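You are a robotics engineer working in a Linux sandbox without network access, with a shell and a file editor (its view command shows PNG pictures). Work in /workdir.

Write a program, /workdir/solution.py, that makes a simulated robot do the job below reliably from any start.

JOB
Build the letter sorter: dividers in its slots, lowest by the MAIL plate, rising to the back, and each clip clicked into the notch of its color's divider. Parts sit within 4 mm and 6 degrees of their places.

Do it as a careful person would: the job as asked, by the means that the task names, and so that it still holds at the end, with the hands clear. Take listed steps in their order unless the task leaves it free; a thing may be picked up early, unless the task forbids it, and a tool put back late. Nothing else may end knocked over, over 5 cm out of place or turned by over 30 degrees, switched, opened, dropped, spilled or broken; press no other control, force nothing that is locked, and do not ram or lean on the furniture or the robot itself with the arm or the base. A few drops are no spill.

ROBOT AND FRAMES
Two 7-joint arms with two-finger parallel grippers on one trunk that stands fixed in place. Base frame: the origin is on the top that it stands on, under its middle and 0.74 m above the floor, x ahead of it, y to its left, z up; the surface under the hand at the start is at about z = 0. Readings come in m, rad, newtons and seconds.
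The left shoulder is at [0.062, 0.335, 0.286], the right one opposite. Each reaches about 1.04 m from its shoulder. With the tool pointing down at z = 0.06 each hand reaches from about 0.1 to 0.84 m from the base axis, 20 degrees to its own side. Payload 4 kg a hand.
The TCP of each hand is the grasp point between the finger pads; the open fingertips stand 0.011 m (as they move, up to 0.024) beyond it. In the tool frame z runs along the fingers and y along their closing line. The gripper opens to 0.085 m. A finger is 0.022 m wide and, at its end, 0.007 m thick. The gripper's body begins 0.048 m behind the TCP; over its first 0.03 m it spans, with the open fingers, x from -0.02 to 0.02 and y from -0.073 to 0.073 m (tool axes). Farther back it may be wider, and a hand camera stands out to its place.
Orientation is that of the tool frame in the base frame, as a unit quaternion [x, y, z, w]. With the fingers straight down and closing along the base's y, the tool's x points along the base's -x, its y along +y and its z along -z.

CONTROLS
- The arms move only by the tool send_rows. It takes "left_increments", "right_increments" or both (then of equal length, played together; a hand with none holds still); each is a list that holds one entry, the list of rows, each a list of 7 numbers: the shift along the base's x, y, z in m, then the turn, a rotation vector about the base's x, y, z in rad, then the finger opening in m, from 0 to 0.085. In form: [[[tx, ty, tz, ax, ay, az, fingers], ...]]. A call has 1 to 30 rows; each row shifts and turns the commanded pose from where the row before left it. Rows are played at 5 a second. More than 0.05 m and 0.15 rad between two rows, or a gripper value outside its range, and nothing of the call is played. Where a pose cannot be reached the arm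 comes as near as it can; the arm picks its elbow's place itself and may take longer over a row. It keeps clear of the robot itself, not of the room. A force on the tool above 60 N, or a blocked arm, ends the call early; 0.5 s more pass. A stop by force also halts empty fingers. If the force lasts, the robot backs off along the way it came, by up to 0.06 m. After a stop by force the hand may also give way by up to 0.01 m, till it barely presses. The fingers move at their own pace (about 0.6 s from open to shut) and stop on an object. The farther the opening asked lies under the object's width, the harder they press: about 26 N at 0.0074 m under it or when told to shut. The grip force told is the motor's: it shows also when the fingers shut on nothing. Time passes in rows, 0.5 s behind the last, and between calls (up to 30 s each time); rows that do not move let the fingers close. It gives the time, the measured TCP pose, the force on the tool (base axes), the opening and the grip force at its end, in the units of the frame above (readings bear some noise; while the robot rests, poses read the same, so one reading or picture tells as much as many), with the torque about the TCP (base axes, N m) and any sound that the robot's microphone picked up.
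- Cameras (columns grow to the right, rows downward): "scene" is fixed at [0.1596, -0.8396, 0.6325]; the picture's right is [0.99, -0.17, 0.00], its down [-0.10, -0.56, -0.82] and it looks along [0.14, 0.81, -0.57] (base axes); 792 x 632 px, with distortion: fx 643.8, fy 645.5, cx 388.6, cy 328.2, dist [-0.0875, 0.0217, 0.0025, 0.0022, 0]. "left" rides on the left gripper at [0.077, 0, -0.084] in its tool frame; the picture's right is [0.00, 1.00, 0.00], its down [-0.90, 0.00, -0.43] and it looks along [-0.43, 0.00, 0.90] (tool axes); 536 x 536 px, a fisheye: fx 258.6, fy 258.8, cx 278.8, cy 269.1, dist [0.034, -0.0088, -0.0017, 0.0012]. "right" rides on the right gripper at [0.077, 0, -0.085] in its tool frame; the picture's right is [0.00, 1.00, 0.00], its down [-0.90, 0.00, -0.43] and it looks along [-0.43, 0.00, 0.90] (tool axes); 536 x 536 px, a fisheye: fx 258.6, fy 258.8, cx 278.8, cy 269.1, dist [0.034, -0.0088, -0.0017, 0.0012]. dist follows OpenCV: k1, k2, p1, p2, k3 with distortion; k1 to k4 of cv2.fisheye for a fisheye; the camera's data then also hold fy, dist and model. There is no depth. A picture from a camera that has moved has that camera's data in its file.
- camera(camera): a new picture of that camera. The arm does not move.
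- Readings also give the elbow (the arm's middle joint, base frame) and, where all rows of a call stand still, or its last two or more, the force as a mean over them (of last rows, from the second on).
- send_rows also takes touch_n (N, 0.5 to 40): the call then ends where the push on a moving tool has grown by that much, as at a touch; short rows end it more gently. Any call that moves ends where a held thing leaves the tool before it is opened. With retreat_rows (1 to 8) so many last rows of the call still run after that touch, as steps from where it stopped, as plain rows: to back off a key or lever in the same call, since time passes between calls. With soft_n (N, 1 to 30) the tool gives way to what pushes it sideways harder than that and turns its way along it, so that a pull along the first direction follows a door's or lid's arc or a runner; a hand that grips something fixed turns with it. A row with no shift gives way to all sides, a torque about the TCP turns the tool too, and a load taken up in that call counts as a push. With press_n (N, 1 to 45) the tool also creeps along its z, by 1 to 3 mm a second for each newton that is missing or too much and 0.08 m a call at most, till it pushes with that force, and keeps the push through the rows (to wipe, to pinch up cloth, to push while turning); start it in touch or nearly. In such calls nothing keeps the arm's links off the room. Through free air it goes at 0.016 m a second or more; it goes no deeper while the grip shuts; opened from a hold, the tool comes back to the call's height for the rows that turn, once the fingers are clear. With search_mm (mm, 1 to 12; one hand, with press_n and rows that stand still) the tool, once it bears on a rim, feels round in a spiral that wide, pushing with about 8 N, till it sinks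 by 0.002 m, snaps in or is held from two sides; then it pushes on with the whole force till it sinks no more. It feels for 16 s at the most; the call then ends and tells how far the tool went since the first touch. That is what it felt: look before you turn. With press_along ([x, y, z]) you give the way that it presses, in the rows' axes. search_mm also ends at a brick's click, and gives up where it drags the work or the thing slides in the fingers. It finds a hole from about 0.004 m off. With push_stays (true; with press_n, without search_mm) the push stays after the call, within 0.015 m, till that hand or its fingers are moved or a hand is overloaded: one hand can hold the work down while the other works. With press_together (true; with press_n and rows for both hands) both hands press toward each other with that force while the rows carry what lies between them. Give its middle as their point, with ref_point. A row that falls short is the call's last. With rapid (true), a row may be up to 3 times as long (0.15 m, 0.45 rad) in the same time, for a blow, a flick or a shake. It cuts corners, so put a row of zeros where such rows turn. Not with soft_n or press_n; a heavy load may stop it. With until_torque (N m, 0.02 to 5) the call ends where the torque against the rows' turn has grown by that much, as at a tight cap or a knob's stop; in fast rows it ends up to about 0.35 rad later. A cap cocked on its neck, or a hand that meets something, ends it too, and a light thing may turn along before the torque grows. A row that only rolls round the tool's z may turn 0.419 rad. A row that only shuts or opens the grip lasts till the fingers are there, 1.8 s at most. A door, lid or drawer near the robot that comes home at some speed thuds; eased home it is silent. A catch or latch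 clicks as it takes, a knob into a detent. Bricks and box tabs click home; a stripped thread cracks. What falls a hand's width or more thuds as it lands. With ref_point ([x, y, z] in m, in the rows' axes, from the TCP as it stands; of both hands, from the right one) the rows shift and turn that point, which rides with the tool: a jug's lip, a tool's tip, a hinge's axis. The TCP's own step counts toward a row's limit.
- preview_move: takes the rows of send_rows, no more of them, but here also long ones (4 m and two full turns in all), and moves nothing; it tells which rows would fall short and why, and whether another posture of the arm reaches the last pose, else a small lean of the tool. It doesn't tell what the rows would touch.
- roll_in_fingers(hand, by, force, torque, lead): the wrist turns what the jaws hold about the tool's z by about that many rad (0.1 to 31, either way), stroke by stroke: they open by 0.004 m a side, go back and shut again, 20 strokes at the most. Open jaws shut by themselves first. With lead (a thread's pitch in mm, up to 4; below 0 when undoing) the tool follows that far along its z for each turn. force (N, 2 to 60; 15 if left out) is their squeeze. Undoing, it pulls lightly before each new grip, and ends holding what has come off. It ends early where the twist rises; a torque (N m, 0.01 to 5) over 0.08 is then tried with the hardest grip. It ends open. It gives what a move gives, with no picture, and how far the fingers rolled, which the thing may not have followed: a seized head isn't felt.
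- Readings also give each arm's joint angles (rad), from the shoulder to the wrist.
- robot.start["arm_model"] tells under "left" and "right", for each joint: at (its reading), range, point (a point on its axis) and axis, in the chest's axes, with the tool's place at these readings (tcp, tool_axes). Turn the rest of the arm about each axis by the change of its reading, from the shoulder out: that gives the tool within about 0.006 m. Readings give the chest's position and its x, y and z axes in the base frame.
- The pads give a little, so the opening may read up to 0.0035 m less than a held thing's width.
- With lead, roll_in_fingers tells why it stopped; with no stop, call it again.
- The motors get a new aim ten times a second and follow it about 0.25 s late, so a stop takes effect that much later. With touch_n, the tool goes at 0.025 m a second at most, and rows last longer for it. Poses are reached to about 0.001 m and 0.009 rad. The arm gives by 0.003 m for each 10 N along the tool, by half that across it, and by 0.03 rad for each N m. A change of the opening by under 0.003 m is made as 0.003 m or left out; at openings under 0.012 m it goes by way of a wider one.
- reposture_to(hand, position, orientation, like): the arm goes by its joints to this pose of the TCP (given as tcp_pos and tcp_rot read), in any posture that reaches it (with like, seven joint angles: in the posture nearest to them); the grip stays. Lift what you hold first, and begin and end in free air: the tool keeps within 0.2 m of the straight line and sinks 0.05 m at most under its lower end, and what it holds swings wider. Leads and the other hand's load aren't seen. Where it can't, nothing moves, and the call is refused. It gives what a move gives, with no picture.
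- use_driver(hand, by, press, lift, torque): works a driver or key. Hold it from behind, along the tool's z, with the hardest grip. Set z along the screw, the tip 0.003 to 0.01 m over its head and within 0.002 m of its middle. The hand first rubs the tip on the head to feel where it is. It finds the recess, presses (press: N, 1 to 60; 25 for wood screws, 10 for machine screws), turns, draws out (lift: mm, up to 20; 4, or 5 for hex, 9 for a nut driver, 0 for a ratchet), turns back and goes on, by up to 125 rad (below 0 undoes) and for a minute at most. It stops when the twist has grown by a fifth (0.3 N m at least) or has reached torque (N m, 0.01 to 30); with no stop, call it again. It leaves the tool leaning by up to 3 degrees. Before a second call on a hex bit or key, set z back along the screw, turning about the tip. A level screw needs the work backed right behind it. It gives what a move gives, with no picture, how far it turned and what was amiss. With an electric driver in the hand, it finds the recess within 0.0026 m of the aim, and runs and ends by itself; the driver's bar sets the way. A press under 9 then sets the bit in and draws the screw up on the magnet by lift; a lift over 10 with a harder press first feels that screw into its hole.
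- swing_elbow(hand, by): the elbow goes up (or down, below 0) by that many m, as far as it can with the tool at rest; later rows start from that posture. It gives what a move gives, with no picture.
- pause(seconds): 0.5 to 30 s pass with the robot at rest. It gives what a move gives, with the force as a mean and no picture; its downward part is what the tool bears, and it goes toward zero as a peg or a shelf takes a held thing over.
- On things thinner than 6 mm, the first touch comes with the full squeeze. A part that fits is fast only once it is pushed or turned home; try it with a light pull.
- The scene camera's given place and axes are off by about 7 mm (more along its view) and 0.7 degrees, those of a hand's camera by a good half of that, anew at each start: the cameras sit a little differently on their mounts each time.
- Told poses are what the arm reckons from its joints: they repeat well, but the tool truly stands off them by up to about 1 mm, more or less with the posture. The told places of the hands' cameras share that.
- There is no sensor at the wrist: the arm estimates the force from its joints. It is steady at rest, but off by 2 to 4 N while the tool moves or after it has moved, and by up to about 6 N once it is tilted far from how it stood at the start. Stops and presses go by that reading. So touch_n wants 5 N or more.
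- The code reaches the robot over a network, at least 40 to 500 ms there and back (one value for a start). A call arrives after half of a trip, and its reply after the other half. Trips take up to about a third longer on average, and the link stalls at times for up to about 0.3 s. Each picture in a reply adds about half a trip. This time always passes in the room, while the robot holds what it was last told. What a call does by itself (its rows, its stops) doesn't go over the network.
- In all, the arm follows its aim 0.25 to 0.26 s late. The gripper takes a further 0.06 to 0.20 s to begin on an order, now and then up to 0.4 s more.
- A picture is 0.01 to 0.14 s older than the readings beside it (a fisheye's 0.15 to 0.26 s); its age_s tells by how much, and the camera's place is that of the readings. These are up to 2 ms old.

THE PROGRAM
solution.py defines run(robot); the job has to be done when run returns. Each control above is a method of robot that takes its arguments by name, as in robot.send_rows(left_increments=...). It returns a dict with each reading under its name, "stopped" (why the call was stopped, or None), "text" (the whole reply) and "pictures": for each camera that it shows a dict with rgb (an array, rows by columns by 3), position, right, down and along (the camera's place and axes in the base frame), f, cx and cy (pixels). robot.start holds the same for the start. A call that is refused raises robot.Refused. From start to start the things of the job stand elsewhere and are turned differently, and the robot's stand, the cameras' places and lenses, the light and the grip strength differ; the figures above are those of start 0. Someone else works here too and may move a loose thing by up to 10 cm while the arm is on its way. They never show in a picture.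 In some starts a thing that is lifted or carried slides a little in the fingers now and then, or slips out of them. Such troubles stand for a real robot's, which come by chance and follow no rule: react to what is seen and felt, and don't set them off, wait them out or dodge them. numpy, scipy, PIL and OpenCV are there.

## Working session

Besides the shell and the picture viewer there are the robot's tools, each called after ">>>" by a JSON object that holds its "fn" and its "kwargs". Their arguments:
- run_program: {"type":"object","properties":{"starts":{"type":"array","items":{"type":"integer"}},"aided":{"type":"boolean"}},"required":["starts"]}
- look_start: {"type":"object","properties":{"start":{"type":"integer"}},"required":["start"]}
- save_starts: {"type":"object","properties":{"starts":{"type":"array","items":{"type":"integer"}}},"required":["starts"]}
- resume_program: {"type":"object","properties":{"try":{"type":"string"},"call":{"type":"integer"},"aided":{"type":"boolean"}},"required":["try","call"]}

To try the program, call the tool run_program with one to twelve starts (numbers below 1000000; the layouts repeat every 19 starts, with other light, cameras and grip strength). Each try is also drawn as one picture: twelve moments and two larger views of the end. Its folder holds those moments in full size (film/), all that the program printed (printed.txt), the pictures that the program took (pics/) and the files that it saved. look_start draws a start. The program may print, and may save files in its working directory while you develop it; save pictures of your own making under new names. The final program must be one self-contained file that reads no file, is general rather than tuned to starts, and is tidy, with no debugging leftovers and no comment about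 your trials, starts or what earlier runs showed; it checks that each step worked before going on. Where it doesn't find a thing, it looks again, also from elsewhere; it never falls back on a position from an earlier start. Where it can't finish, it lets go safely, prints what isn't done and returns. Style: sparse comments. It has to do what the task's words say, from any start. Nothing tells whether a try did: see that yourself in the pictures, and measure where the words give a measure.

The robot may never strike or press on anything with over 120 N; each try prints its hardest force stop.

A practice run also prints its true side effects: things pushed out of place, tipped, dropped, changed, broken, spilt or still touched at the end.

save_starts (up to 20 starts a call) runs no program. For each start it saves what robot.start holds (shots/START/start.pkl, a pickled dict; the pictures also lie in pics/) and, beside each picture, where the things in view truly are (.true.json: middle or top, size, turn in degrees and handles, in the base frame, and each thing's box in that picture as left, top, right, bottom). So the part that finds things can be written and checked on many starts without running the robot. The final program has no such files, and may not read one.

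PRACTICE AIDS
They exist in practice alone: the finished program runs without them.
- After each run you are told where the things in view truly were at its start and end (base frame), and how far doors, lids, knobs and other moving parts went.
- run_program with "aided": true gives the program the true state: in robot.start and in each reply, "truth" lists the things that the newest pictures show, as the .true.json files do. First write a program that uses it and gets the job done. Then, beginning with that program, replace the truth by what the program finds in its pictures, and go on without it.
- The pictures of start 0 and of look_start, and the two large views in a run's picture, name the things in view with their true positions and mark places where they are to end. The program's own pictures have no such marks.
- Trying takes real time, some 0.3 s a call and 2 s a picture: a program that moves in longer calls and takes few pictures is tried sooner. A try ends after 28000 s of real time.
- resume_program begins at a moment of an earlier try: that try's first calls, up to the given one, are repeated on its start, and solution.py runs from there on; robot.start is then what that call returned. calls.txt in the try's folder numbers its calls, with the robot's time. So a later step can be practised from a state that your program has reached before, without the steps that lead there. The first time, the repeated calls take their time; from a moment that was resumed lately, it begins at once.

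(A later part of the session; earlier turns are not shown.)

```bash
cd /workdir && sed -n 1000,1440p solution.py
```

```text
        cost, alive = np.where(good, 0.0, np.inf), np.flatnonzero(good)
        for share in (0, 0.25, 0.5, 0.75, 1):
            if not len(alive):
                break
            raised = targets[alive]
            raised[:, 2, 3] += share * rises[alive]
            moved, good = self.arm.solve(raised, q[alive], 6)
            strain = self.arm.strain(moved)
            good &= (np.abs(moved - q[alive]).max(1) < 0.7) & np.isfinite(strain) & (self.room(moved, HULL, other) > 0)
            cost[alive[~good]] += np.inf if share <= 0.5 else 2.5 - 2 * share
            alive = alive[good]
            q[alive], cost[alive] = moved[good], np.maximum(cost[alive], strain[good])
        alive = np.flatnonzero(np.isfinite(cost))
        if len(alive):
            starts = np.broadcast_to(self.home if near is None else near, (len(poses), 7))[alive // count]
            line = np.linspace(starts, q[alive], 7)[1:]
            blocked = self.room(line.reshape(-1, 7), HULL, other).reshape(len(line), -1).min(0) < 0
            cost[alive] += blocked if near is None else 2 * blocked + 0.12 * np.abs(q[alive] - starts).max(1)
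        best = cost.reshape(-1, count).argmin(1) + count * np.arange(len(poses))
        return q[best], cost[best]

    def passable(self, a, b, tool, other):
        """Whether the straight joint move keeps off the robot and, but near its ends, above all on the desk."""
        q = np.linspace(a, b, 4 + int(np.abs(b - a).max() / 0.06))
        poses = self.arm.forward(q)[2]
        path = poses[:, :3, 3]
        if np.linalg.norm(path - np.linspace(path[0], path[-1], len(q)), axis=1).max() > 0.17:
            return False
        if path[:, 2].min() < min(path[0, 2], path[-1, 2]) - 0.04:
            return False
        room = self.room(q, tool, other)
        if (room < min(0, room[0], room[-1]) - 0.002).any():
            return False
        low = bottom(poses, tool)
        needed = [low[end] - 0.004 + 0.3 * np.linalg.norm(path[:, :2] - path[end, :2], axis=1) for end in (0, -1)]
        gaps = (self.cell.gaps(ball_centers(poses, tool)) - tool[:, 3]).min(1)
        return bool((low >= np.minimum(SAFE_HEIGHT - 0.006, np.min(needed, 0))).all()
                    and (gaps >= min(0.008, gaps[0], gaps[-1]) - 0.002).all())

    def waypoints(self, goal, tool, other):
        """The present posture, the goal, and postures in free air that may lie on a way between them."""
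        line = np.linspace(self.q, goal, 5)
        poses = self.arm.forward(line)[2]
        targets = [frame(pose[:3, :3], place)
                   for pose, (x, y, z) in zip(poses, np.linspace(poses[0, :3, 3], poses[-1, :3, 3], len(line)))
                   for place in ((x, y, z + 0.06), (x, y, max(z, 0.33)), (x + 0.08, 0.85 * y, max(z, 0.3)),
                                 (0.38, 0.7 * y, 0.28), (0.4, 0.5 * (y + self.arm.points[0, 1]), 0.38))]
        vias, good = self.arm.solve(np.array(targets), np.repeat(line, len(targets) // len(line), 0))
        good &= np.isfinite(self.arm.strain(vias)) & (self.room(vias, tool, other) > 0)
        return np.vstack([self.q, goal, self.home, vias[good]])

    def travel(self, goal):
        """Go to a posture by the shortest chain of joint moves that touch nothing; False where there is none."""
        tool, other = np.vstack([HULL, self.load()]), self.other.body()
        nodes = self.waypoints(goal, tool, other)
        lengths = np.abs(nodes[:, None] - nodes).max(2) + 0.3
        passable = functools.cache(lambda a, b: self.passable(nodes[a], nodes[b], tool, other))
        here, refusals = 0, 0
        while here != 1:
            onward, legs = dijkstra(lengths.T, indices=1, return_predecessors=True)[1], []
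            if onward[here] < 0 or refusals > 12:
                return False
            node = here
            while node != 1:
                legs.append((node, onward[node]))
                node = onward[node]
            blocked = next((leg for leg in legs if not passable(*leg)), None)
            if not blocked and self.reposture(nodes[onward[here]]):
                here = onward[here]
            else:
                lengths[blocked or legs[0]] = np.inf
                refusals += not blocked
        return True

    def park(self):
        return np.abs(self.q - self.home).max() < 0.3 or self.travel(self.home)

    def reposture(self, q):
        pose = self.arm.forward(q)[2][0]
        try:
            self.cell.reply = self.robot.reposture_to(
                hand=self.name, position=pose[:3, 3].tolist(), like=q.tolist(),
                orientation=Rotation.from_matrix(pose[:3, :3]).as_quat().tolist())
        except self.robot.Refused:
            return False
        self.check_grip()
        if self.cell.reply["stopped"]:
            raise Trouble(f"the {self.name} arm was stopped: {self.cell.reply['stopped']}")
        return True

    def rows(self, move, spin=(0, 0, 0), step=0.015):
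        count = int(np.ceil(max(np.linalg.norm(move) / step, np.linalg.norm(spin) / 0.1, 1)))
        return [[*(np.r_[move, spin] / count).tolist(), float(self.opening)]] * count

    def rows_to(self, pose, step=0.015):
        now = self.pose
        return self.rows(pose[:3, 3] - now[:3, 3], rotation_between(now, pose), step)

    def send(self, rows, **options):
        """Play rows; returns why they were stopped, if they were."""
        for first in range(0, len(rows), 30):
            self.cell.reply = self.robot.send_rows(**{f"{self.name}_increments": [rows[first:first + 30]]}, **options)
            self.snapped |= "snap" in self.cell.reply["text"]
            self.check_grip()
            if self.cell.reply["stopped"]:
                return self.cell.reply["stopped"]
        return None

    def rows_along(self, poses):
        return [[*np.r_[b[:3, 3] - a[:3, 3], rotation_between(a, b)].tolist(), float(self.opening)]
                for a, b in zip(poses, poses[1:])]

    def can_follow(self, poses):
        preview = self.robot.preview_move(**{f"{self.name}_increments": [self.rows_along([self.pose, *poses])]})
        return "fall short" not in preview["text"]

    def approach(self, pose):
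        """Move to a pose where nothing should be in the way, ready to stop at a touch."""
        for _ in range(2):
            if not self.send(self.rows_to(pose), touch_n=8) or distance(self.pose, pose) < 0.002:
                return
        raise Trouble(f"the {self.name} hand met something on its way")

    def settle(self, pose, point=(0, 0, 0)):
        """Take up what is left of the way to a pose, as judged at a point of the tool's frame."""
        for _ in range(3):
            miss = carry(self.pose, point) - carry(pose, point)
            if np.linalg.norm(miss) < 0.0005 and np.linalg.norm(rotation_between(self.pose, pose)) < 0.005:
                return
            self.send(self.rows_to(pose))

    def feel_down(self, depth):
        """Sink straight down till something is touched; returns how far the hand went."""
        height = self.pose[2, 3]
        self.send(self.rows(-depth * Z, step=0.003), touch_n=6)
        return height - self.pose[2, 3]

    def ground_fingertips(self, pose, span):
        """Set the open fingertips on what a thin part lies on, so that they close along it."""
        above = shift(0, 0, 0.007) @ pose @ shift(0, 0, fingertip(span) - fingertip(self.width))
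        self.approach(above)
        self.settle(above)
        self.feel_down(0.0115)

    def search(self, force):
        """Feel around on a rim for the way down; returns how far the hand sank."""
        height = self.pose[2, 3]
        self.send(self.rows((0, 0, 0)) * 2, press_n=force, press_along=[0, 0, -1], search_mm=4)
        return height - self.pose[2, 3]

    def press(self, forces):
        """Push straight down, harder each time, till a snap is heard."""
        for force in forces:
            if not self.snapped:
                self.send(self.rows((0, 0, 0)) * 8, press_n=force, press_along=[0, 0, -1])

    def low_way(self, goal, posture, above):
        """Tool poses on the straight way to `above` over the goal, each as low as the things beneath it allow.

        The tool turns as it would in a joint move to the posture."""
        start = self.pose
        steps = np.arange(2 + int(max(distance(start, goal) / 0.012, np.linalg.norm(posture - self.q) / 0.06)))
        poses = self.arm.forward(np.linspace(self.q, posture, len(steps)))[2]
        poses[:, :3, 3] = np.linspace(start[:3, 3], goal[:3, 3], len(steps))
        balls, margin = np.vstack([gripper_balls(self.width), self.load()]), 0.012 + 0.1 * self.held.size.max()
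        poses[:, 2, 3] += CARRY_HEIGHT - bottom(poses, balls)
        centers, heights = ball_centers(poses, balls), poses[:, 2, 3].copy()
        for rise in np.arange(0, SAFE_HEIGHT, 0.005):
            blocked = (self.cell.gaps(centers + rise * Z, 0.01) - balls[:, 3]).min(1) < margin
            heights[blocked] = poses[blocked, 2, 3] + rise + 0.005
        heights[[0, -1]] = np.maximum(heights[[0, -1]], (start[2, 3], goal[2, 3] + above))
        poses[:, 2, 3] = (heights - 0.015 * np.clip(np.abs(steps[:, None] - steps) - 1, 0, None)).max(1)
        return poses

    def has_room_along(self, poses, posture):
        q, good = self.arm.solve(poses, np.linspace(self.q, posture, len(poses)))
        room = self.room(np.vstack([self.q, q]), HULL, self.other.body())
        return good.all() and np.isfinite(self.arm.strain(q)).all() and room.min() > min(0, room[0]) - 0.005

    def ferry(self, goals, above):
        """Carry the held part over the handiest goal: low and straight if the arm can, else high over everything."""
        if not self.other.park():
            raise Trouble(f"the {self.other.name} arm is in the way")
        lift = SAFE_HEIGHT - bottom(goals[0], self.load())
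        q, cost = self.postures(np.array(goals), self.other.body(), lift, near=self.q)
        choices = [k for k in np.argsort(cost) if np.isfinite(cost[k])]
        for k in choices:
            way = self.low_way(goals[k], q[k], above)
            if self.has_room_along(way, q[k]) and self.can_follow([*way[::1 + len(way) // 28], goals[k]]):
                if self.send(self.rows_to(way[0])) or self.send(self.rows_along(way)):
                    raise Trouble(f"the {self.name} hand met something on its way")
                return
        self.rise()
        if not any(self.travel(q[k]) for k in choices):
            raise Trouble(f"the {self.name} hand finds no way to its goal")

    def lift(self, height):
        self.send(self.rows(height * Z))

    def rise(self):
        """Go straight up till the hand and its load are above all on the desk, as far as the arm reaches."""
        needed = SAFE_HEIGHT - bottom(self.pose, np.vstack([HULL, self.load()]))
        q, reached = self.q[None], 0
        for height in np.linspace(0, needed, 9)[1:] if needed > 0.002 else ():
            q, good = self.arm.solve((shift(0, 0, height) @ self.pose)[None], q, 8)
            if not good[0] or q[0, 3] < 0.3:
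                break
            reached = height
        if reached:
            self.lift(reached)

    def set_opening(self, opening):
        if opening != self.opening:
            self.opening = opening
            self.send(self.rows((0, 0, 0)) * 2)

    def grip(self, part, grasp):
        self.set_opening(max(grasp.span - SQUEEZE, 0.0))
        if not -0.0025 < self.width - grasp.span < 0.0012:
            self.set_opening(grasp.span + SPARE)
            raise Trouble(f"the fingers did not close on the {part.name}")
        hold = inverse(self.pose) @ part.pose
        hold = twist(np.r_[0, 0, 0, np.cross((hold @ grasp.pose)[:3, 1], Y)]) @ hold
        self.hold = shift(-(hold @ grasp.pose)[1, 3] * Y) @ hold
        self.held, self.origin, self.grasp = part, self.pose, grasp

    def play(self, slide):
        """How far the held part may have slid and swung."""
        return leeway(3, (15, 2, 4)) if self.grasp.by_ear else leeway((slide, 0, slide), (0, 10, 0))

    def check_grip(self):
        if self.held and self.width < self.grasp.span - 0.003:
            part, self.held = self.held, None
            raise Trouble(f"the {part.name} slipped out of the fingers")

    def release(self):
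        self.held.put(self.pose @ self.hold)
        self.held = None
        self.set_opening(max(self.grasp.span + LET_GO, 0.013))

    def picture(self):
        self.cell.reply = self.robot.pause(seconds=0.5)
        self.check_grip()
        picture = self.robot.camera(camera=self.name)["pictures"][self.name]
        self.mounts.append(inverse(self.pose) @ camera_pose(picture))
        view = View(picture, self)
        if self.held:
            self.held.put(view.tool @ self.hold)
        return view

    def aim(self, eye, points, spins=range(0, 360, 30)):
        """Bring the camera to `eye` so that it shows the points; False if it can't be done."""
        self.set_opening(OPEN)
        eye, mount, tool = np.asarray(eye, float), self.mount, gripper_balls(OPEN)
        sight = unit(np.mean(points, 0) - eye)
        lean = np.degrees(np.arccos(-sight[2]))
        poses, costs = [], []
        for spin, share in itertools.product(spins, (0, 0.3, 0.6, 0.9)):
            pose = turn(unit(np.cross(-Z, sight)), share * lean) @ turn(Z, spin) @ DOWN
            pose[:3, 3] = eye - pose[:3, :3] @ mount[:3, 3]
            local = carry(inverse(pose), points)
            rays = unit(carry(inverse(mount), local))
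            hidden = np.maximum(np.clip((0.7 - rays[:, 2]) / 0.2, 0, 1), behind_balls(mount[:3, 3], local, tool))
            if hidden.mean() < 0.4 and bottom(pose, HULL) > SAFE_HEIGHT - 0.03:
                poses.append(pose)
                costs.append(5 * hidden.mean() + share * lean / 200)
        if not poses:
            return False
        q, cost = self.postures(np.array(poses), self.other.body(), near=self.q)
        cost += costs
        return any(np.isfinite(cost[k]) and self.travel(q[k]) for k in np.argsort(cost)[:3])


# ---------------------------------------------------------------- choosing grasps

Grasp = namedtuple("Grasp", "pose span cost by_ear", defaults=[False])
Plan = namedtuple("Plan", "cost hand grasp opening hover goal")


def pinches(tip, up, toward, tilt, span, cost):
    """Both grasps with the fingertips' middle at `tip` and the hand leaning from `up` toward another axis."""
    back, closing = np.cos(np.radians(tilt)) * up + np.sin(np.radians(tilt)) * toward, np.cross(up, toward)
    return [Grasp(frame(np.column_stack([np.cross(back, y), y, -back]), tip + fingertip(span) * back), span, cost)
            for y in (closing, -closing)]


def corner_drop(tilt):
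    """How far a tilted finger's lower corner hangs below the middle of its tip."""
    return FINGER_WIDTH / 2 * abs(np.sin(np.radians(tilt)))


def camera_clears(grasp, up, limit):
    """Whether the side of the hand that bears the camera dips by less than `limit`, a sine."""
    return grasp.pose[:3, 0] @ up > -limit


def clip_extent(axis):
    return CLIP_SIZE @ np.abs(axis)


def deep_as_may_be(up, tilt, clearance):
    """The fingertips' offset from a clip's middle that keeps them clear of what it rests on."""
    return up * max(corner_drop(tilt) + clearance - clip_extent(up) / 2, -0.004)


def next_up(up):
    """Which of a clip's axes is to point up after the next quarter turn."""
    return Y if up[2] < 0 else Z


def onward_grasps(up):
    """A standing clip is taken from the top; any other with the hand leaning, to be tipped by a quarter turn."""
    if up[2] > 0:
        return [grasp for tilt in (0, -10, 10, -20, 20)
                for grasp in pinches(-0.001 * Z, Z, X, tilt, CLIP_SIZE[1], abs(tilt) / 25)]
    then = next_up(up)
    grasps = [grasp for tilt in (38, 45, 52)
              for grasp in pinches(deep_as_may_be(up, tilt, 0.002) + deep_as_may_be(then, 90 - tilt, 0.0035),
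                                   up, then, tilt, clip_extent(np.cross(up, then)), 0)]
    return [grasp for grasp in grasps if camera_clears(grasp, up, 0.75) and camera_clears(grasp, then, 0.75)]


def shifting_grasps(up):
    """Ways to take a clip without turning it; in a tight spot it is taken less deep and off its middle."""
    places = [(tilt, 0, 0) for tilt in (0, -15, 15, -30, 30, -45, 45, -55, 55)]
    places += [(tilt, np.copysign(0.006, tilt), 0.004 * (clip_extent(up) > 0.02)) for tilt in (-8, 8, -16, 16, -26, 26)]
    return [grasp for toward in (np.roll(up, 1), np.roll(up, 2)) for tilt, aside, higher in places
            for grasp in pinches(deep_as_may_be(up, tilt, 0.003) + aside * toward + higher * up, up, toward, tilt,
                                 clip_extent(np.cross(up, toward)), abs(tilt) / 100 + 60 * abs(aside))
            if camera_clears(grasp, up, 0.6)]


def ear_grasps(up, side, tilt):
    """A lying divider is pinched between a wall of its notch and its end, askew so as to pass the rounded corner.

    The finger in the notch goes as deep as the notch's floor and the board's underside allow."""
    across, toward = turn(Y, 10 * side)[:3, [0, 2]].T
    lean, depth, floor = np.radians(tilt), DIVIDER_THICKNESS - 0.0003, 0.0005 - NOTCH_DEPTH
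    half = FINGER_WIDTH / 2 * np.cos(lean)
    outward = floor + (depth / np.tan(lean) - half if tilt > 0 else half - depth * np.tan(lean))
    span = 0.0661
    tip = side * (NOTCH_LENGTH * X + span * across) / 2 + outward * toward
    tip += (corner_drop(tilt) + DIVIDER_THICKNESS / 2 - depth) * up
    return [grasp._replace(by_ear=True) for grasp in pinches(tip, up, toward, tilt, span, 1 + 0.4 * (tilt != 45))
            if camera_clears(grasp, up, 0.45)]


PUSHES = pinches(CLIP_SIZE[2] / 2 * Z, Z, X, 0, 0.0, 0)
FACE_GRASPS = [grasp for along in (0, -0.02, 0.02, -0.034, 0.034, -0.05, 0.05, -0.066, 0.066)
               for tilt in (0, -10, 10, -18, 18, -24, 24, -30, 30, -36, 36)
               for depth, extra in ((0.029, 0), (0.021, 0.2))
               for grasp in pinches(along * X - depth * Z, Z, X, tilt, DIVIDER_THICKNESS,
                                    14 * abs(along) + abs(tilt) / 60 + extra)]
EAR_GRASPS = [grasp for key in itertools.product((Y, -Y), (-1, 1), (-25, 0, 45, 55)) for grasp in ear_grasps(*key)]


class Planner:
    """Weighs the ways to take a part and bring it somewhere, as if the parts in `without` were gone."""

    def __init__(self, cell, part, without=()):
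        self.cell, self.part, self.ignored = cell, part, [part, *without]

    def crowding(self, tools, span, spare, but):
        """A cost for how near the gripper comes to other things as it closes, and on its ways to and from each pose."""
        balls = gripper_balls(span + spare)
        centers, back = ball_centers(tools, balls), -STANDOFF * tools[:, None, :3, 2]
        cost = 25 * np.clip(0.035 - bottom(tools, HULL[HULL[:, 2] < -0.08]), 0, None)
        shut, ignored, clutter = gripper_balls(span), [*self.ignored, *but], np.inf
        parts = (self.cell.part_gaps(ball_centers(tools, shut), ignored) - shut[:, 3]).min(1)
        for offset in (*np.outer((0, 0.01, 0.02, 0.035, 0.05, 0.07, 0.09, 0.11), Z), back / 2, back, back + 0.03 * Z):
            parts = np.minimum(parts, (self.cell.part_gaps(centers + offset, ignored) - balls[:, 3]).min(1))
            clutter = np.minimum(clutter, (self.cell.clutter.gaps(centers + offset) - balls[:, 3]).min(1))
        cost += 120 * np.clip(0.008 - parts, 0, None) + 100 * np.clip(0.018 - clutter, 0, None)
        return np.where((parts > 0.0005) & (clutter > -0.008) & (bottom(tools, balls) > 0.0005), cost, np.inf)

    def costs(self, poses, grasps, spare, but=(), starts=None):
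        """The cost and the posture above for each hand, pose of the part and grasp, opened by `spare`.

        With `starts`, a posture for each hand and grasp, the way from there counts too."""
        tools = np.array(poses)[:, None] @ np.array([grasp.pose for grasp in grasps])
        spans = np.array([grasp.span for grasp in grasps])
        crowding = np.zeros(tools.shape[:2])
        for span in set(spans):
            chosen = tools[:, spans == span].reshape(-1, 4, 4)
            crowding[:, spans == span] = self.crowding(chosen, span, spare, but).reshape(len(poses), -1)
        free = np.isfinite(crowding)
        cost, hovers = np.full((2, *free.shape), np.inf), np.zeros((2, *free.shape, 7))
        lift = SAFE_HEIGHT - carry(poses[0], self.part.middle + self.part.size * CORNERS)[:, 2].min()
        for k, hand in enumerate(self.cell.hands):
            if free.any() and not hand.held:
                near = None if starts is None else starts[k, np.nonzero(free)[1]]
                hovers[k, free], cost[k, free] = hand.postures(tools[free], hand.other.body(parked=True), lift, near)
        return cost + crowding, hovers

    def whim(self, *shape):
        """Random costs that grow with the setbacks, so that what has failed is not tried the same way forever."""
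        return 0.7 * np.clip(self.cell.setbacks - 1, 0, 4) * self.cell.random.random(shape)

    def plans(self, grasps, goals, onward=0.0, but=(), spares=(SPARE, LET_GO)):
        """The plans, cheapest first; `onward` is what it costs to go on from each goal."""
        for spare in spares:
            take, hovers = self.costs([self.part.pose], grasps, spare)
            usable = np.flatnonzero(np.isfinite(take[:, 0]).any(0))
            if len(usable):
                break
        onward = onward + self.whim(len(goals))
        worthy = np.flatnonzero(np.isfinite(onward))
        if not len(usable) or not len(worthy):
            return []
        total = self.costs(goals[worthy], [grasps[k] for k in usable], min(spare, LET_GO), but, hovers[:, 0, usable])[0]
        total += take[:, :, usable] + onward[worthy, None] + self.whim(2, 1, len(usable)) + (SPARE - spare) * 100
        plans = [Plan(total[h, :, column].min() + grasps[k].cost, hand, grasps[k], grasps[k].span + spare,
                      hovers[h, 0, k], goals[worthy[total[h, :, column].argmin()]])
                 for h, hand in enumerate(self.cell.hands) for column, k in enumerate(usable)]
        return sorted((plan for plan in plans if np.isfinite(plan.cost)), key=lambda plan: plan.cost)

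    def plans_to_desk(self, grasps, up, following, count, extra=0.0, spares=(SPARE, LET_GO)):
        """Plans that lay the part on a free spot, with that axis up, where one of the following grasps fits."""
        part = self.part
        rest = frame(np.array([np.roll(up, 1), np.cross(up, np.roll(up, 1)), up]), part.size @ np.abs(up) / 2 * Z)
        spots = self.cell.clutter.spots(part, [other for other in self.cell.parts() if other is not part], count)
        goals = np.array([shift(*spot, 0) @ turn(Z, yaw) @ rest @ shift(-part.middle)
                          for spot in spots for yaw in range(0, 360, 30)])
        if not spots:
            return []
        onward = (self.costs(goals, following, spares[0])[0] + [grasp.cost for grasp in following]).min((0, 2))
        return self.plans(grasps, goals, onward + extra, spares=spares)

    def shifting_plans(self, count, extra=0.0):
        up = self.part.up
        return self.plans_to_desk(shifting_grasps(up), up, onward_grasps(up), count, extra)

    def plans_for_seat(self, carrier, reluctance):
        """The next moves toward the part's seat; `reluctance` is the cost of one that only shifts it."""
        plans = (self.clip_plans if isinstance(self.part, Clip) else self.divider_plans)(carrier, reluctance)
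        return sorted(plans, key=lambda plan: plan.cost)

    def clip_plans(self, divider, reluctance):
        """A standing clip goes to its divider and any other is tipped, unless it had better be shifted first."""
        up = self.part.up
        for count in (5, 16):
```

```bash
cd /workdir && sed -n 1440,1870p solution.py
```

```text
        for count in (5, 16):
            if up[2] > 0:
                plans = self.plans(onward_grasps(up), self.part.seats(divider), but=self.cell.base.carried)
            else:
                plans = self.plans_to_desk(onward_grasps(up), next_up(up), onward_grasps(next_up(up)), count)
            if not plans or plans[0].cost > reluctance:
                plans += self.shifting_plans(count, reluctance)
            if plans:
                break
        return plans

    def divider_plans(self, base, reluctance):
        """A standing divider is taken by its faces; a fallen one by an ear, if need be to lay it handier first."""
        seats, up = self.part.seats(base), np.copysign(1, self.part.pose[2, 1]) * Y
        plans = self.plans(FACE_GRASPS, seats)
        if self.part.pose[2, 2] > 0.95:
            return plans
        plans += self.plans(EAR_GRASPS, seats, spares=[LET_GO])
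        if min((plan.cost for plan in plans), default=np.inf) > 2 + reluctance:
            tipping = [grasp for grasp in EAR_GRASPS if grasp.pose[2, 2] < -0.3]
            plans += self.plans_to_desk(EAR_GRASPS, up, tipping, 8, reluctance, spares=[LET_GO])
        return plans


# ---------------------------------------------------------------- the job

SURVEY_EYES = {"right": ((0.45, -0.42), (0.25, -0.42), (0.3, -0.25), (0.45, -0.14), (0.19, -0.1)),
               "left": ((0.45, 0.42), (0.27, 0.38), (0.45, 0.16), (0.2, 0.1))}
SURVEY_DETOURS = ((0, 0), (0.02, 0.04), (-0.02, -0.04), (0.04, -0.03), (-0.03, 0.03))
CALIBRATION_EYES = (((0, -0.08), 90), ((-0.07, 0), 0), ((0.02, 0.11), 270), ((0.07, 0), 180))
SIDE_EYES = ((0.04, 0.2, 0.19), (0.1, 0.21, 0.2), (0.05, 0.26, 0.22), (0.14, 0.26, 0.24))
BASE_EYES = ((-0.08, 0.02, 0), (0.08, 0.02, 0), (0, 0.06, 0), (0, -0.02, 0))
SIDESTEPS = (0, 0, 0.001, -0.001, 0.002, -0.002)
ROUNDS, PATIENCE = 30, 10


class Cell:
    """The robot, what it knows of the desk, and the steps of the job."""

    def __init__(self, robot):
        self.robot, self.reply = robot, robot.start
        self.hands = [Hand("right", self), Hand("left", self)]
        self.base, self.front, self.clutter = Base(shift(0, 0, 0)), None, None
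        self.heights, self.dividers, self.clips, self.clicked = {}, {}, {}, set()
        self.setbacks, self.random = 0, np.random.default_rng(0)

    def parts(self):
        return [part for part in (self.base, *self.dividers.values(), *self.clips.values()) if part]

    def part_gaps(self, points, but=()):
        return box_gaps([part.box() for part in self.parts() if part not in but], points)

    def gaps(self, points, doubt=0.0):
        """How far points are from all that no hand holds; clutter counts as nearer by `doubt`."""
        gaps = self.part_gaps(points, [part for hand in self.hands if hand.held for part in hand.held.family()])
        return np.minimum(gaps, self.clutter.gaps(points) - doubt) if self.clutter else gaps

    def undone(self):
        """What the last survey and the steps since have left to do."""
        seated = [divider.color for divider in self.base.carried]
        return ([f"the {color} divider is not in its slot" for color in COLORS if color not in seated]
                + [f"the {color} clip is not clicked on" for color in COLORS if color not in self.clicked])

    # ------------------------------------------------------------ looking

    def overview(self, hand, eyes, detour):
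        views = []
        for x, y in np.add(eyes, SURVEY_DETOURS[detour % len(SURVEY_DETOURS)]):
            patch = [(across, y + along, 0.03) for across in (0.16, 0.28, 0.4) for along in (-0.2, -0.07, 0.07, 0.2)]
            if hand.aim((x, y, 0.35), patch):
                views.append(hand.picture())
        hand.park()
        return views

    def survey(self, detour):
        """Look over the desk, check what is built and find the parts that are still loose."""
        base, views = self.base, []
        self.hands[1].park()
        for hand, side in zip(self.hands, (-1, 1)):
            over_sorter = [base.pose[:2, 3] + (-0.01, 0.07 * side)] if self.heights else []
            views += self.overview(hand, [*SURVEY_EYES[hand.name], *over_sorter], detour)
        if len(views) < 2:
            raise Trouble("the hands cannot look over the desk")
        if self.front is None:
            self.calibrate(views)
        find_sorter(views, base, self.front)
        if self.heights:
            nearest = sorted(views, key=lambda view: np.linalg.norm((view.eye - base.pose[:3, 3])[:2]))
            self.check_dividers(nearest)
            self.check_clips(nearest)
        else:
            self.dividers = {divider.color: divider for divider in identify_dividers(views, [base])}
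            self.heights = {color: divider.height for color, divider in self.dividers.items()}
        for color, height in self.heights.items():
            self.dividers[color] = self.dividers.get(color) or find_divider(views, color, height, self.parts())
        for color in COLORS:
            if not self.clips.get(color):
                self.look_for_clip(views, color)
        self.clutter = Clutter(views, self.parts())

    def look_for_clip(self, views, color):
        self.clips[color] = None
        self.clips[color] = clip = find_clip(views, color, self.parts()) if views else None
        if clip and self.base.is_under(clip):
            sunk = BASE_SIZE[2] - clip.corners()[:, 2].min()
            clip.put(shift(0, 0, np.clip(sunk, 0, 0.004)) @ clip.pose)

    def shows_seated(self, views, part, carrier, known):
        """Whether the views, nearest first, show a part in its seat; less is asked of one that was felt to go there."""
        seat, scene = part.seat(carrier), self.base.family()
        part.put(seat)
        share = fit(views[:2], [part], scene, {part: leeway(0.3, 0.2) if known else leeway(2, 2)}, 6)[0]
        if known or share <= LIKELY:
            return known and share > TRACE
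        misses = [seat @ shift(along, 0, part.PERCH) for along in (-0.02, -0.012, -0.005, 0.005, 0.012, 0.02)]
        fit_best_of(views[:6], part, [part.pose, *misses], scene, leeway(2, 2))
        return part.is_home(carrier)

    def check_dividers(self, views):
        base = self.base
        fit(views[:6], base.family(), base.family(), {view: leeway(1, 0.15) for view in views[:6]}, 4)
        known = {divider.color: divider for divider in base.carried}
        for color in sorted(self.heights, key=lambda color: color not in known):
            divider = known.get(color) or Divider(color, self.heights[color], base.pose)
            seated = self.shows_seated(views, divider, base, color in known)
            if color in known and not seated:
                # Something may merely hide it.
                seated = not find_divider(views, color, divider.height, base.family())
            base.carried = [other for other in base.carried if other is not divider] + ([divider] if seated else [])
        self.dividers = {divider.color: divider for divider in base.carried}

    def check_clips(self, views):
        self.clips = {}
        for divider in self.base.carried:
            clip = divider.carried[0] if divider.carried else Clip(divider.color, divider.pose)
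            divider.carried = [clip] if self.shows_seated(views, clip, divider, clip.color in self.clicked) else []
            self.clips.update({clip.color: clip for clip in divider.carried})
        self.clicked &= set(self.clips)

    def calibrate(self, survey_views):
        """Find how each camera really sits on its hand, and which side of the base bears the MAIL plate."""
        base, votes = self.base, 0
        find_sorter(survey_views, base, -X, 0.1)
        slots = carry(base.pose, [(x, y, BASE_SIZE[2]) for x in (-0.06, 0, 0.06) for y in SLOT_PLACES])
        for hand in self.hands:
            views = [hand.picture() for eye, spin in CALIBRATION_EYES
                     if hand.aim(carry(base.pose, (*eye, 0.245)), slots, heading(base.pose) + spin + np.r_[-30, 0, 30])]
            hand.park()
            if len(views) < 2 or not fit_mount(hand, views, base):
                raise Trouble("the base could not be measured")
            votes += sum(plate_vote(view, base.pose) - plate_vote(view, base.pose @ turn(Z, 180)) for view in views)
        if abs(votes) < 0.2:
            raise Trouble("the MAIL plate is not to be seen")
        self.front = -np.sign(votes) * base.pose[:3, 1]

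    def locate(self, hand, part):
        """Refine a loose part's pose from the hand's view, unless it is hidden from there."""
        view = hand.picture()
        hidden = len(Outline(view, part, self.parts()).local) < 20
        if not hidden and fit_best_of([view], part, [part.pose], self.parts(), part.play(), (4, 14)) < FOUND:
            raise Trouble(f"the {part.name} is not where it was")
        return view

    def locate_sorter(self, views):
        """Match the sorter to the working hand's view, which comes first; other views may give a little."""
        free = {self.base: leeway((8, 8, 0.7), (0, 0, 3))} | {view: leeway(1, 0.15) for view in views[1:]}
        members = [self.base, *self.base.carried]
        for divider in self.base.carried:
            divider.put(divider.seat(self.base))
        fit(views, members, self.parts(), free, 12)
        free.update({divider: leeway((0.5, 0.5, 0.1), (0.5, 0, 0.3)) for divider in self.base.carried})
        shares = fit(views, members, self.parts(), free, 5)
        if np.mean(shares) < FOUND and shares[0] < SURE:
            raise Trouble("the sorter is not where it was")

    def locate_held(self, hand, views, slide):
        """Find how the part sits in the fingers, where it may have slid or swung.

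        Where it lies flat between the pads, what it seems to do across them is an error of the camera."""
        part, tool, correction = hand.held, views[0].tool, hand.correction
        free = {part: hand.play(slide)} | ({} if hand.grasp.by_ear else {hand: leeway(0, (0.4, 0, 0.4))})
        grip, results = shift(0, 0, 0.012), []
        for down, swing in ((0, 0), (slide, 0), (0, 10), (0, -10), (slide, 22), (slide, -22), (2 * slide, 0), (0, 40),
                            (0, -40)):
            part.put(tool @ grip @ shift(0, 0, down / 1000) @ turn(Y, swing) @ inverse(grip) @ hand.hold)
            hand.correction = correction
            results.append((fit(views, [part], self.parts(), free, 14)[0], inverse(tool) @ part.pose, hand.correction))
            if results[-1][0] > SURE:
                break
        share, *found = max(results, key=lambda result: result[0])
        hand.hold, hand.correction = found if share > FOUND else (hand.hold, correction)
        part.put(tool @ hand.hold)
        if share <= FOUND:
            raise Trouble(f"the {part.name} is not to be seen in the fingers")

    def measure_up(self, hand, views, slide):
        self.locate_sorter(views)
        self.locate_held(hand, views, slide)
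        self.locate_sorter(views)

    def watch(self, hand, part):
        """Bring the free hand to where it sees a held part and the slot below it, if there is such a place."""
        base = self.base.pose
        mirror = np.sign([base[1, 0] * hand.arm.points[0, 1], base[0, 1], 1])
        points = np.vstack([part.corners(), carry(base, [(x, 0, BASE_SIZE[2]) for x in (-0.07, 0.07)])])
        return any(hand.aim(carry(base, mirror * eye), points) for eye in SIDE_EYES)

    # ------------------------------------------------------------ handling

    def reach_for(self, part, plans):
        """Bring a hand above the part by the first plan that works out."""
        for plan in plans[:20]:
            plan.hand.set_opening(plan.opening)
            if plan.hand.other.park() and plan.hand.travel(plan.hover):
                self.locate(plan.hand, part)
                if plan.hand.can_follow(
                        [part.pose @ plan.grasp.pose @ shift(0, 0, -back) for back in (STANDOFF, 0)]):
                    return plan
        raise Trouble(f"no hand can reach the {part.name}")

    def pick(self, part, plans):
        plan = self.reach_for(part, plans)
        hand, grasp = plan.hand, plan.grasp
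        before = grasp.pose @ shift(0, 0, -STANDOFF)
        hand.approach(part.pose @ before)
        view = self.locate(hand, part)
        if isinstance(part, Clip) and closed_side([view], part, self.parts()) < -0.1:
            raise Trouble(f"the {part.name} is the other way round")
        hand.settle(part.pose @ before)
        if grasp.by_ear:
            hand.ground_fingertips(part.pose @ grasp.pose, grasp.span)
        else:
            hand.approach(part.pose @ grasp.pose)
            hand.settle(part.pose @ grasp.pose)
        hand.grip(part, grasp)
        if grasp.by_ear:
            hand.lift(2 * CARRY_HEIGHT)
            self.locate_held(hand, [hand.picture()], 0)
        return plan

    def set_down(self, hand, goal):
        """Put the held part on the desk, or back where it came from, with the tool at the goal."""
        hand.ferry([goal], 0.035)
        hand.approach(shift(0, 0, 0.035) @ goal)
        hand.settle(shift(0, 0, 0.035) @ goal)
        hand.feel_down(0.045)
        hand.release()
        hand.rise()

    def lay_down(self, plan):
        part = plan.hand.held
        self.set_down(plan.hand, plan.goal @ inverse(plan.hand.hold))
        pile = part.pose[2, 3] - plan.goal[2, 3]
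        part.put(shift(0, 0, pile if pile > 0.005 else 0) @ plan.goal)

    def fetch(self, part, carrier):
        """Take a part so that it can go to its seat, after laying it handier where that is needed."""
        for moves in range(6):
            plan = self.pick(part, Planner(self, part).plans_for_seat(carrier, 2.2 * (1 + moves)))
            if plan.goal[2, 3] > BASE_SIZE[2]:
                return plan.hand
            self.lay_down(plan)
        raise Trouble(f"the {part.name} does not come upright")

    def over_seat(self, hand, carrier, aside, height):
        """The tool pose that puts the held part over its seat."""
        hand.held.put(hand.pose @ hand.hold)
        return shift(aside * self.base.pose[:3, 1] + height * Z) @ hand.held.seat(carrier) @ inverse(hand.hold)

    def insert(self, hand, divider):
        """Seat the held divider; it is measured from beside its slot, unless a taller one stands there."""
        beside = 0.022 * all(other.height < divider.height for other in self.base.carried)
        goals = shift(beside * self.base.pose[:3, 1]) @ divider.seats(self.base) @ inverse(hand.hold)
        hand.ferry(goals, TONGUE_HEIGHT + 0.02)
        if hand.grasp.by_ear:
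            self.locate_held(hand, [hand.picture()], 0)
        hand.approach(self.over_seat(hand, self.base, beside, TONGUE_HEIGHT + 0.02))
        watchers = [hand, hand.other] if self.watch(hand.other, divider) else [hand]
        for aside in SIDESTEPS:
            views = [watcher.picture() for watcher in watchers]
            self.measure_up(hand, views, 10)
            hand.approach(self.over_seat(hand, self.base, aside, TONGUE_HEIGHT + 0.006))
            hand.settle(self.over_seat(hand, self.base, aside, TONGUE_HEIGHT + 0.0025),
                        carry(hand.hold, (0, 0, -divider.height)))
            sunk = hand.feel_down(TONGUE_HEIGHT + 0.008)
            if sunk < TONGUE_HEIGHT - 0.001 and not hand.grasp.by_ear:
                sunk += hand.search(8)
            if sunk > TONGUE_HEIGHT - 0.001 and self.is_in_slot(hand, views):
                break
            hand.lift(sunk + 0.006)
            hand.approach(self.over_seat(hand, self.base, beside, TONGUE_HEIGHT + 0.02))
        else:
            raise Trouble(f"the {divider.name} does not go into its slot")
        hand.release()
        hand.other.park()
        hand.rise()
        divider.put(divider.seat(self.base))
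        self.base.carried.append(divider)

    def is_in_slot(self, hand, last_views):
        views, divider = [view.hand.picture() for view in last_views], hand.held
        for view, last in zip(views, last_views):
            view.offset = last.offset
        share = fit(views, [divider], self.parts(), {divider: hand.play(5)}, 14)[0]
        tongue = carry(inverse(self.base.pose) @ divider.pose, [(x, 0, -divider.height) for x in (-0.06, 0.06)])
        return share > FOUND and tongue[:, 2].max() < BASE_SIZE[2] - TONGUE_HEIGHT + 0.005

    def free_clip(self, clip):
        """Lift out a divider next to a clip that has fallen between them, till the other hand has taken the clip."""
        base, options = self.base, []
        for divider in sorted(base.carried, key=lambda other: abs((inverse(other.pose) @ clip.pose)[1, 3]))[:2]:
            rescues = Planner(self, clip, divider.family()).shifting_plans(5)
            for lift in Planner(self, divider, divider.carried).plans(FACE_GRASPS, divider.pose[None]):
                rescue = min((plan.cost for plan in rescues if plan.hand is not lift.hand), default=20)
                options.append((lift.cost + 3 * rescue + (lift.hand.name == "right"), divider, lift))
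        if not options:
            raise Trouble(f"no hand can reach the {clip.name}")
        options.sort(key=lambda option: option[0])
        divider = options[0][1]
        holder = self.pick(divider, [lift for _, other, lift in options if other is divider]).hand
        base.carried.remove(divider)
        holder.rise()
        holder.park()
        divider.put(holder.pose @ holder.hold)
        self.look_for_clip(self.overview(holder.other, carry(base.pose, BASE_EYES)[:, :2], self.setbacks), clip.color)
        clip = self.seen("clip", clip.color)
        self.lay_down(self.pick(clip, Planner(self, clip).shifting_plans(16)))
        self.insert(holder, divider)
        return clip

    def click_on(self, hand, clip, divider):
        sleeve = NOTCH_DEPTH + CHANNEL_DEPTH
        hand.ferry(clip.seats(divider) @ inverse(hand.hold), sleeve + 0.01)
        hand.snapped = False
        for aside in SIDESTEPS:
            hand.approach(self.over_seat(hand, divider, 0, sleeve + 0.01))
            self.measure_up(hand, [hand.picture()], 4)
            hand.settle(self.over_seat(hand, divider, aside, sleeve + 0.002))
            if hand.feel_down(sleeve + 0.003) > CHANNEL_DEPTH:
                break
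            hand.lift(0.008)
        else:
            raise Trouble(f"the {clip.name} does not go onto its divider")
        hand.press((17, 23))
        if not hand.snapped:
            hand.search(23)
        hand.press([30])
        hand.release()
        hand.rise()
        if not hand.snapped:
            raise Trouble(f"the {clip.name} did not click")
        clip.put(clip.seat(divider))
        divider.carried = [clip]
        self.clicked.add(clip.color)

    def push_home(self, clip, divider):
        """Push with shut fingers on a clip that sits in its notch but was not heard to click."""
        plan = self.reach_for(clip, Planner(self, clip).plans(PUSHES, clip.pose[None], spares=[0.0]))
        hand, goal = plan.hand, level(clip.pose, clip.seat(divider)[2, 3] + 0.01) @ plan.grasp.pose
        hand.approach(goal)
        hand.settle(goal)
        hand.snapped = False
        proud = 0.01 - hand.feel_down(0.018)
        if proud > -0.005:
            hand.press((18, 27, 36))
        hand.rise()
        if hand.snapped or -0.005 < proud < 0.0008:
            self.clicked.add(clip.color)
        else:
            divider.carried = []

    def back_off(self):
        """Put down what is held and bring both hands clear."""
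        for hand in sorted(self.hands, key=lambda hand: hand.held is not None):
            try:
                hand.rise()
                if hand.held:
                    self.set_down(hand, hand.origin)
                hand.park()
            except (Trouble, self.robot.Refused, ValueError, cv2.error) as trouble:
                print(f"While backing off: {trouble}.")

    def seen(self, kind, color):
        part = (self.dividers if kind == "divider" else self.clips)[color]
        if not part:
            raise Trouble(f"the {color} {kind} is not to be seen")
        return part

    def seat_divider(self, divider):
        self.insert(self.fetch(divider, self.base), divider)

    def mount_clip(self, clip, divider):
        if clip in divider.carried:
            self.push_home(clip, divider)
        if clip.color in self.clicked:
            return
        if self.base.is_under(clip) and not Planner(self, clip).plans_for_seat(divider, 0):
            clip = self.free_clip(clip)
        self.click_on(self.fetch(clip, divider), clip, divider)

    def work(self):
        """Do what the last survey leaves to do; the clips wait till a survey shows all dividers in place."""
        loose = [color for color in self.heights if self.dividers[color] not in self.base.carried]
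        for color in loose:
            self.seat_divider(self.seen("divider", color))
            self.setbacks = 0
        for color in () if loose else self.heights:
            if color not in self.clicked:
                self.mount_clip(self.seen("clip", color), self.dividers[color])
                self.setbacks = 0


def run(robot):
    cell = Cell(robot)
    for detour in range(ROUNDS):
        try:
            cell.survey(detour)
            if not cell.undone():
                print("The letter sorter is built.")
                return
            cell.work()
        except (Trouble, robot.Refused, ValueError, cv2.error) as trouble:
            print(f"Looking again: {trouble}.")
            cell.setbacks += 1
        cell.back_off()
        if cell.setbacks > PATIENCE:
            break
    print("Not done: " + ("; ".join(cell.undone()) or "the last check") + ".")
```

```bash
cd /workdir && cp solution.py bak/solution_final_A.py && cp -r src bak/src_final_A && md5sum solution.py
```

```text
5ccc2926df424549391bf8455adea96f  solution.py
```

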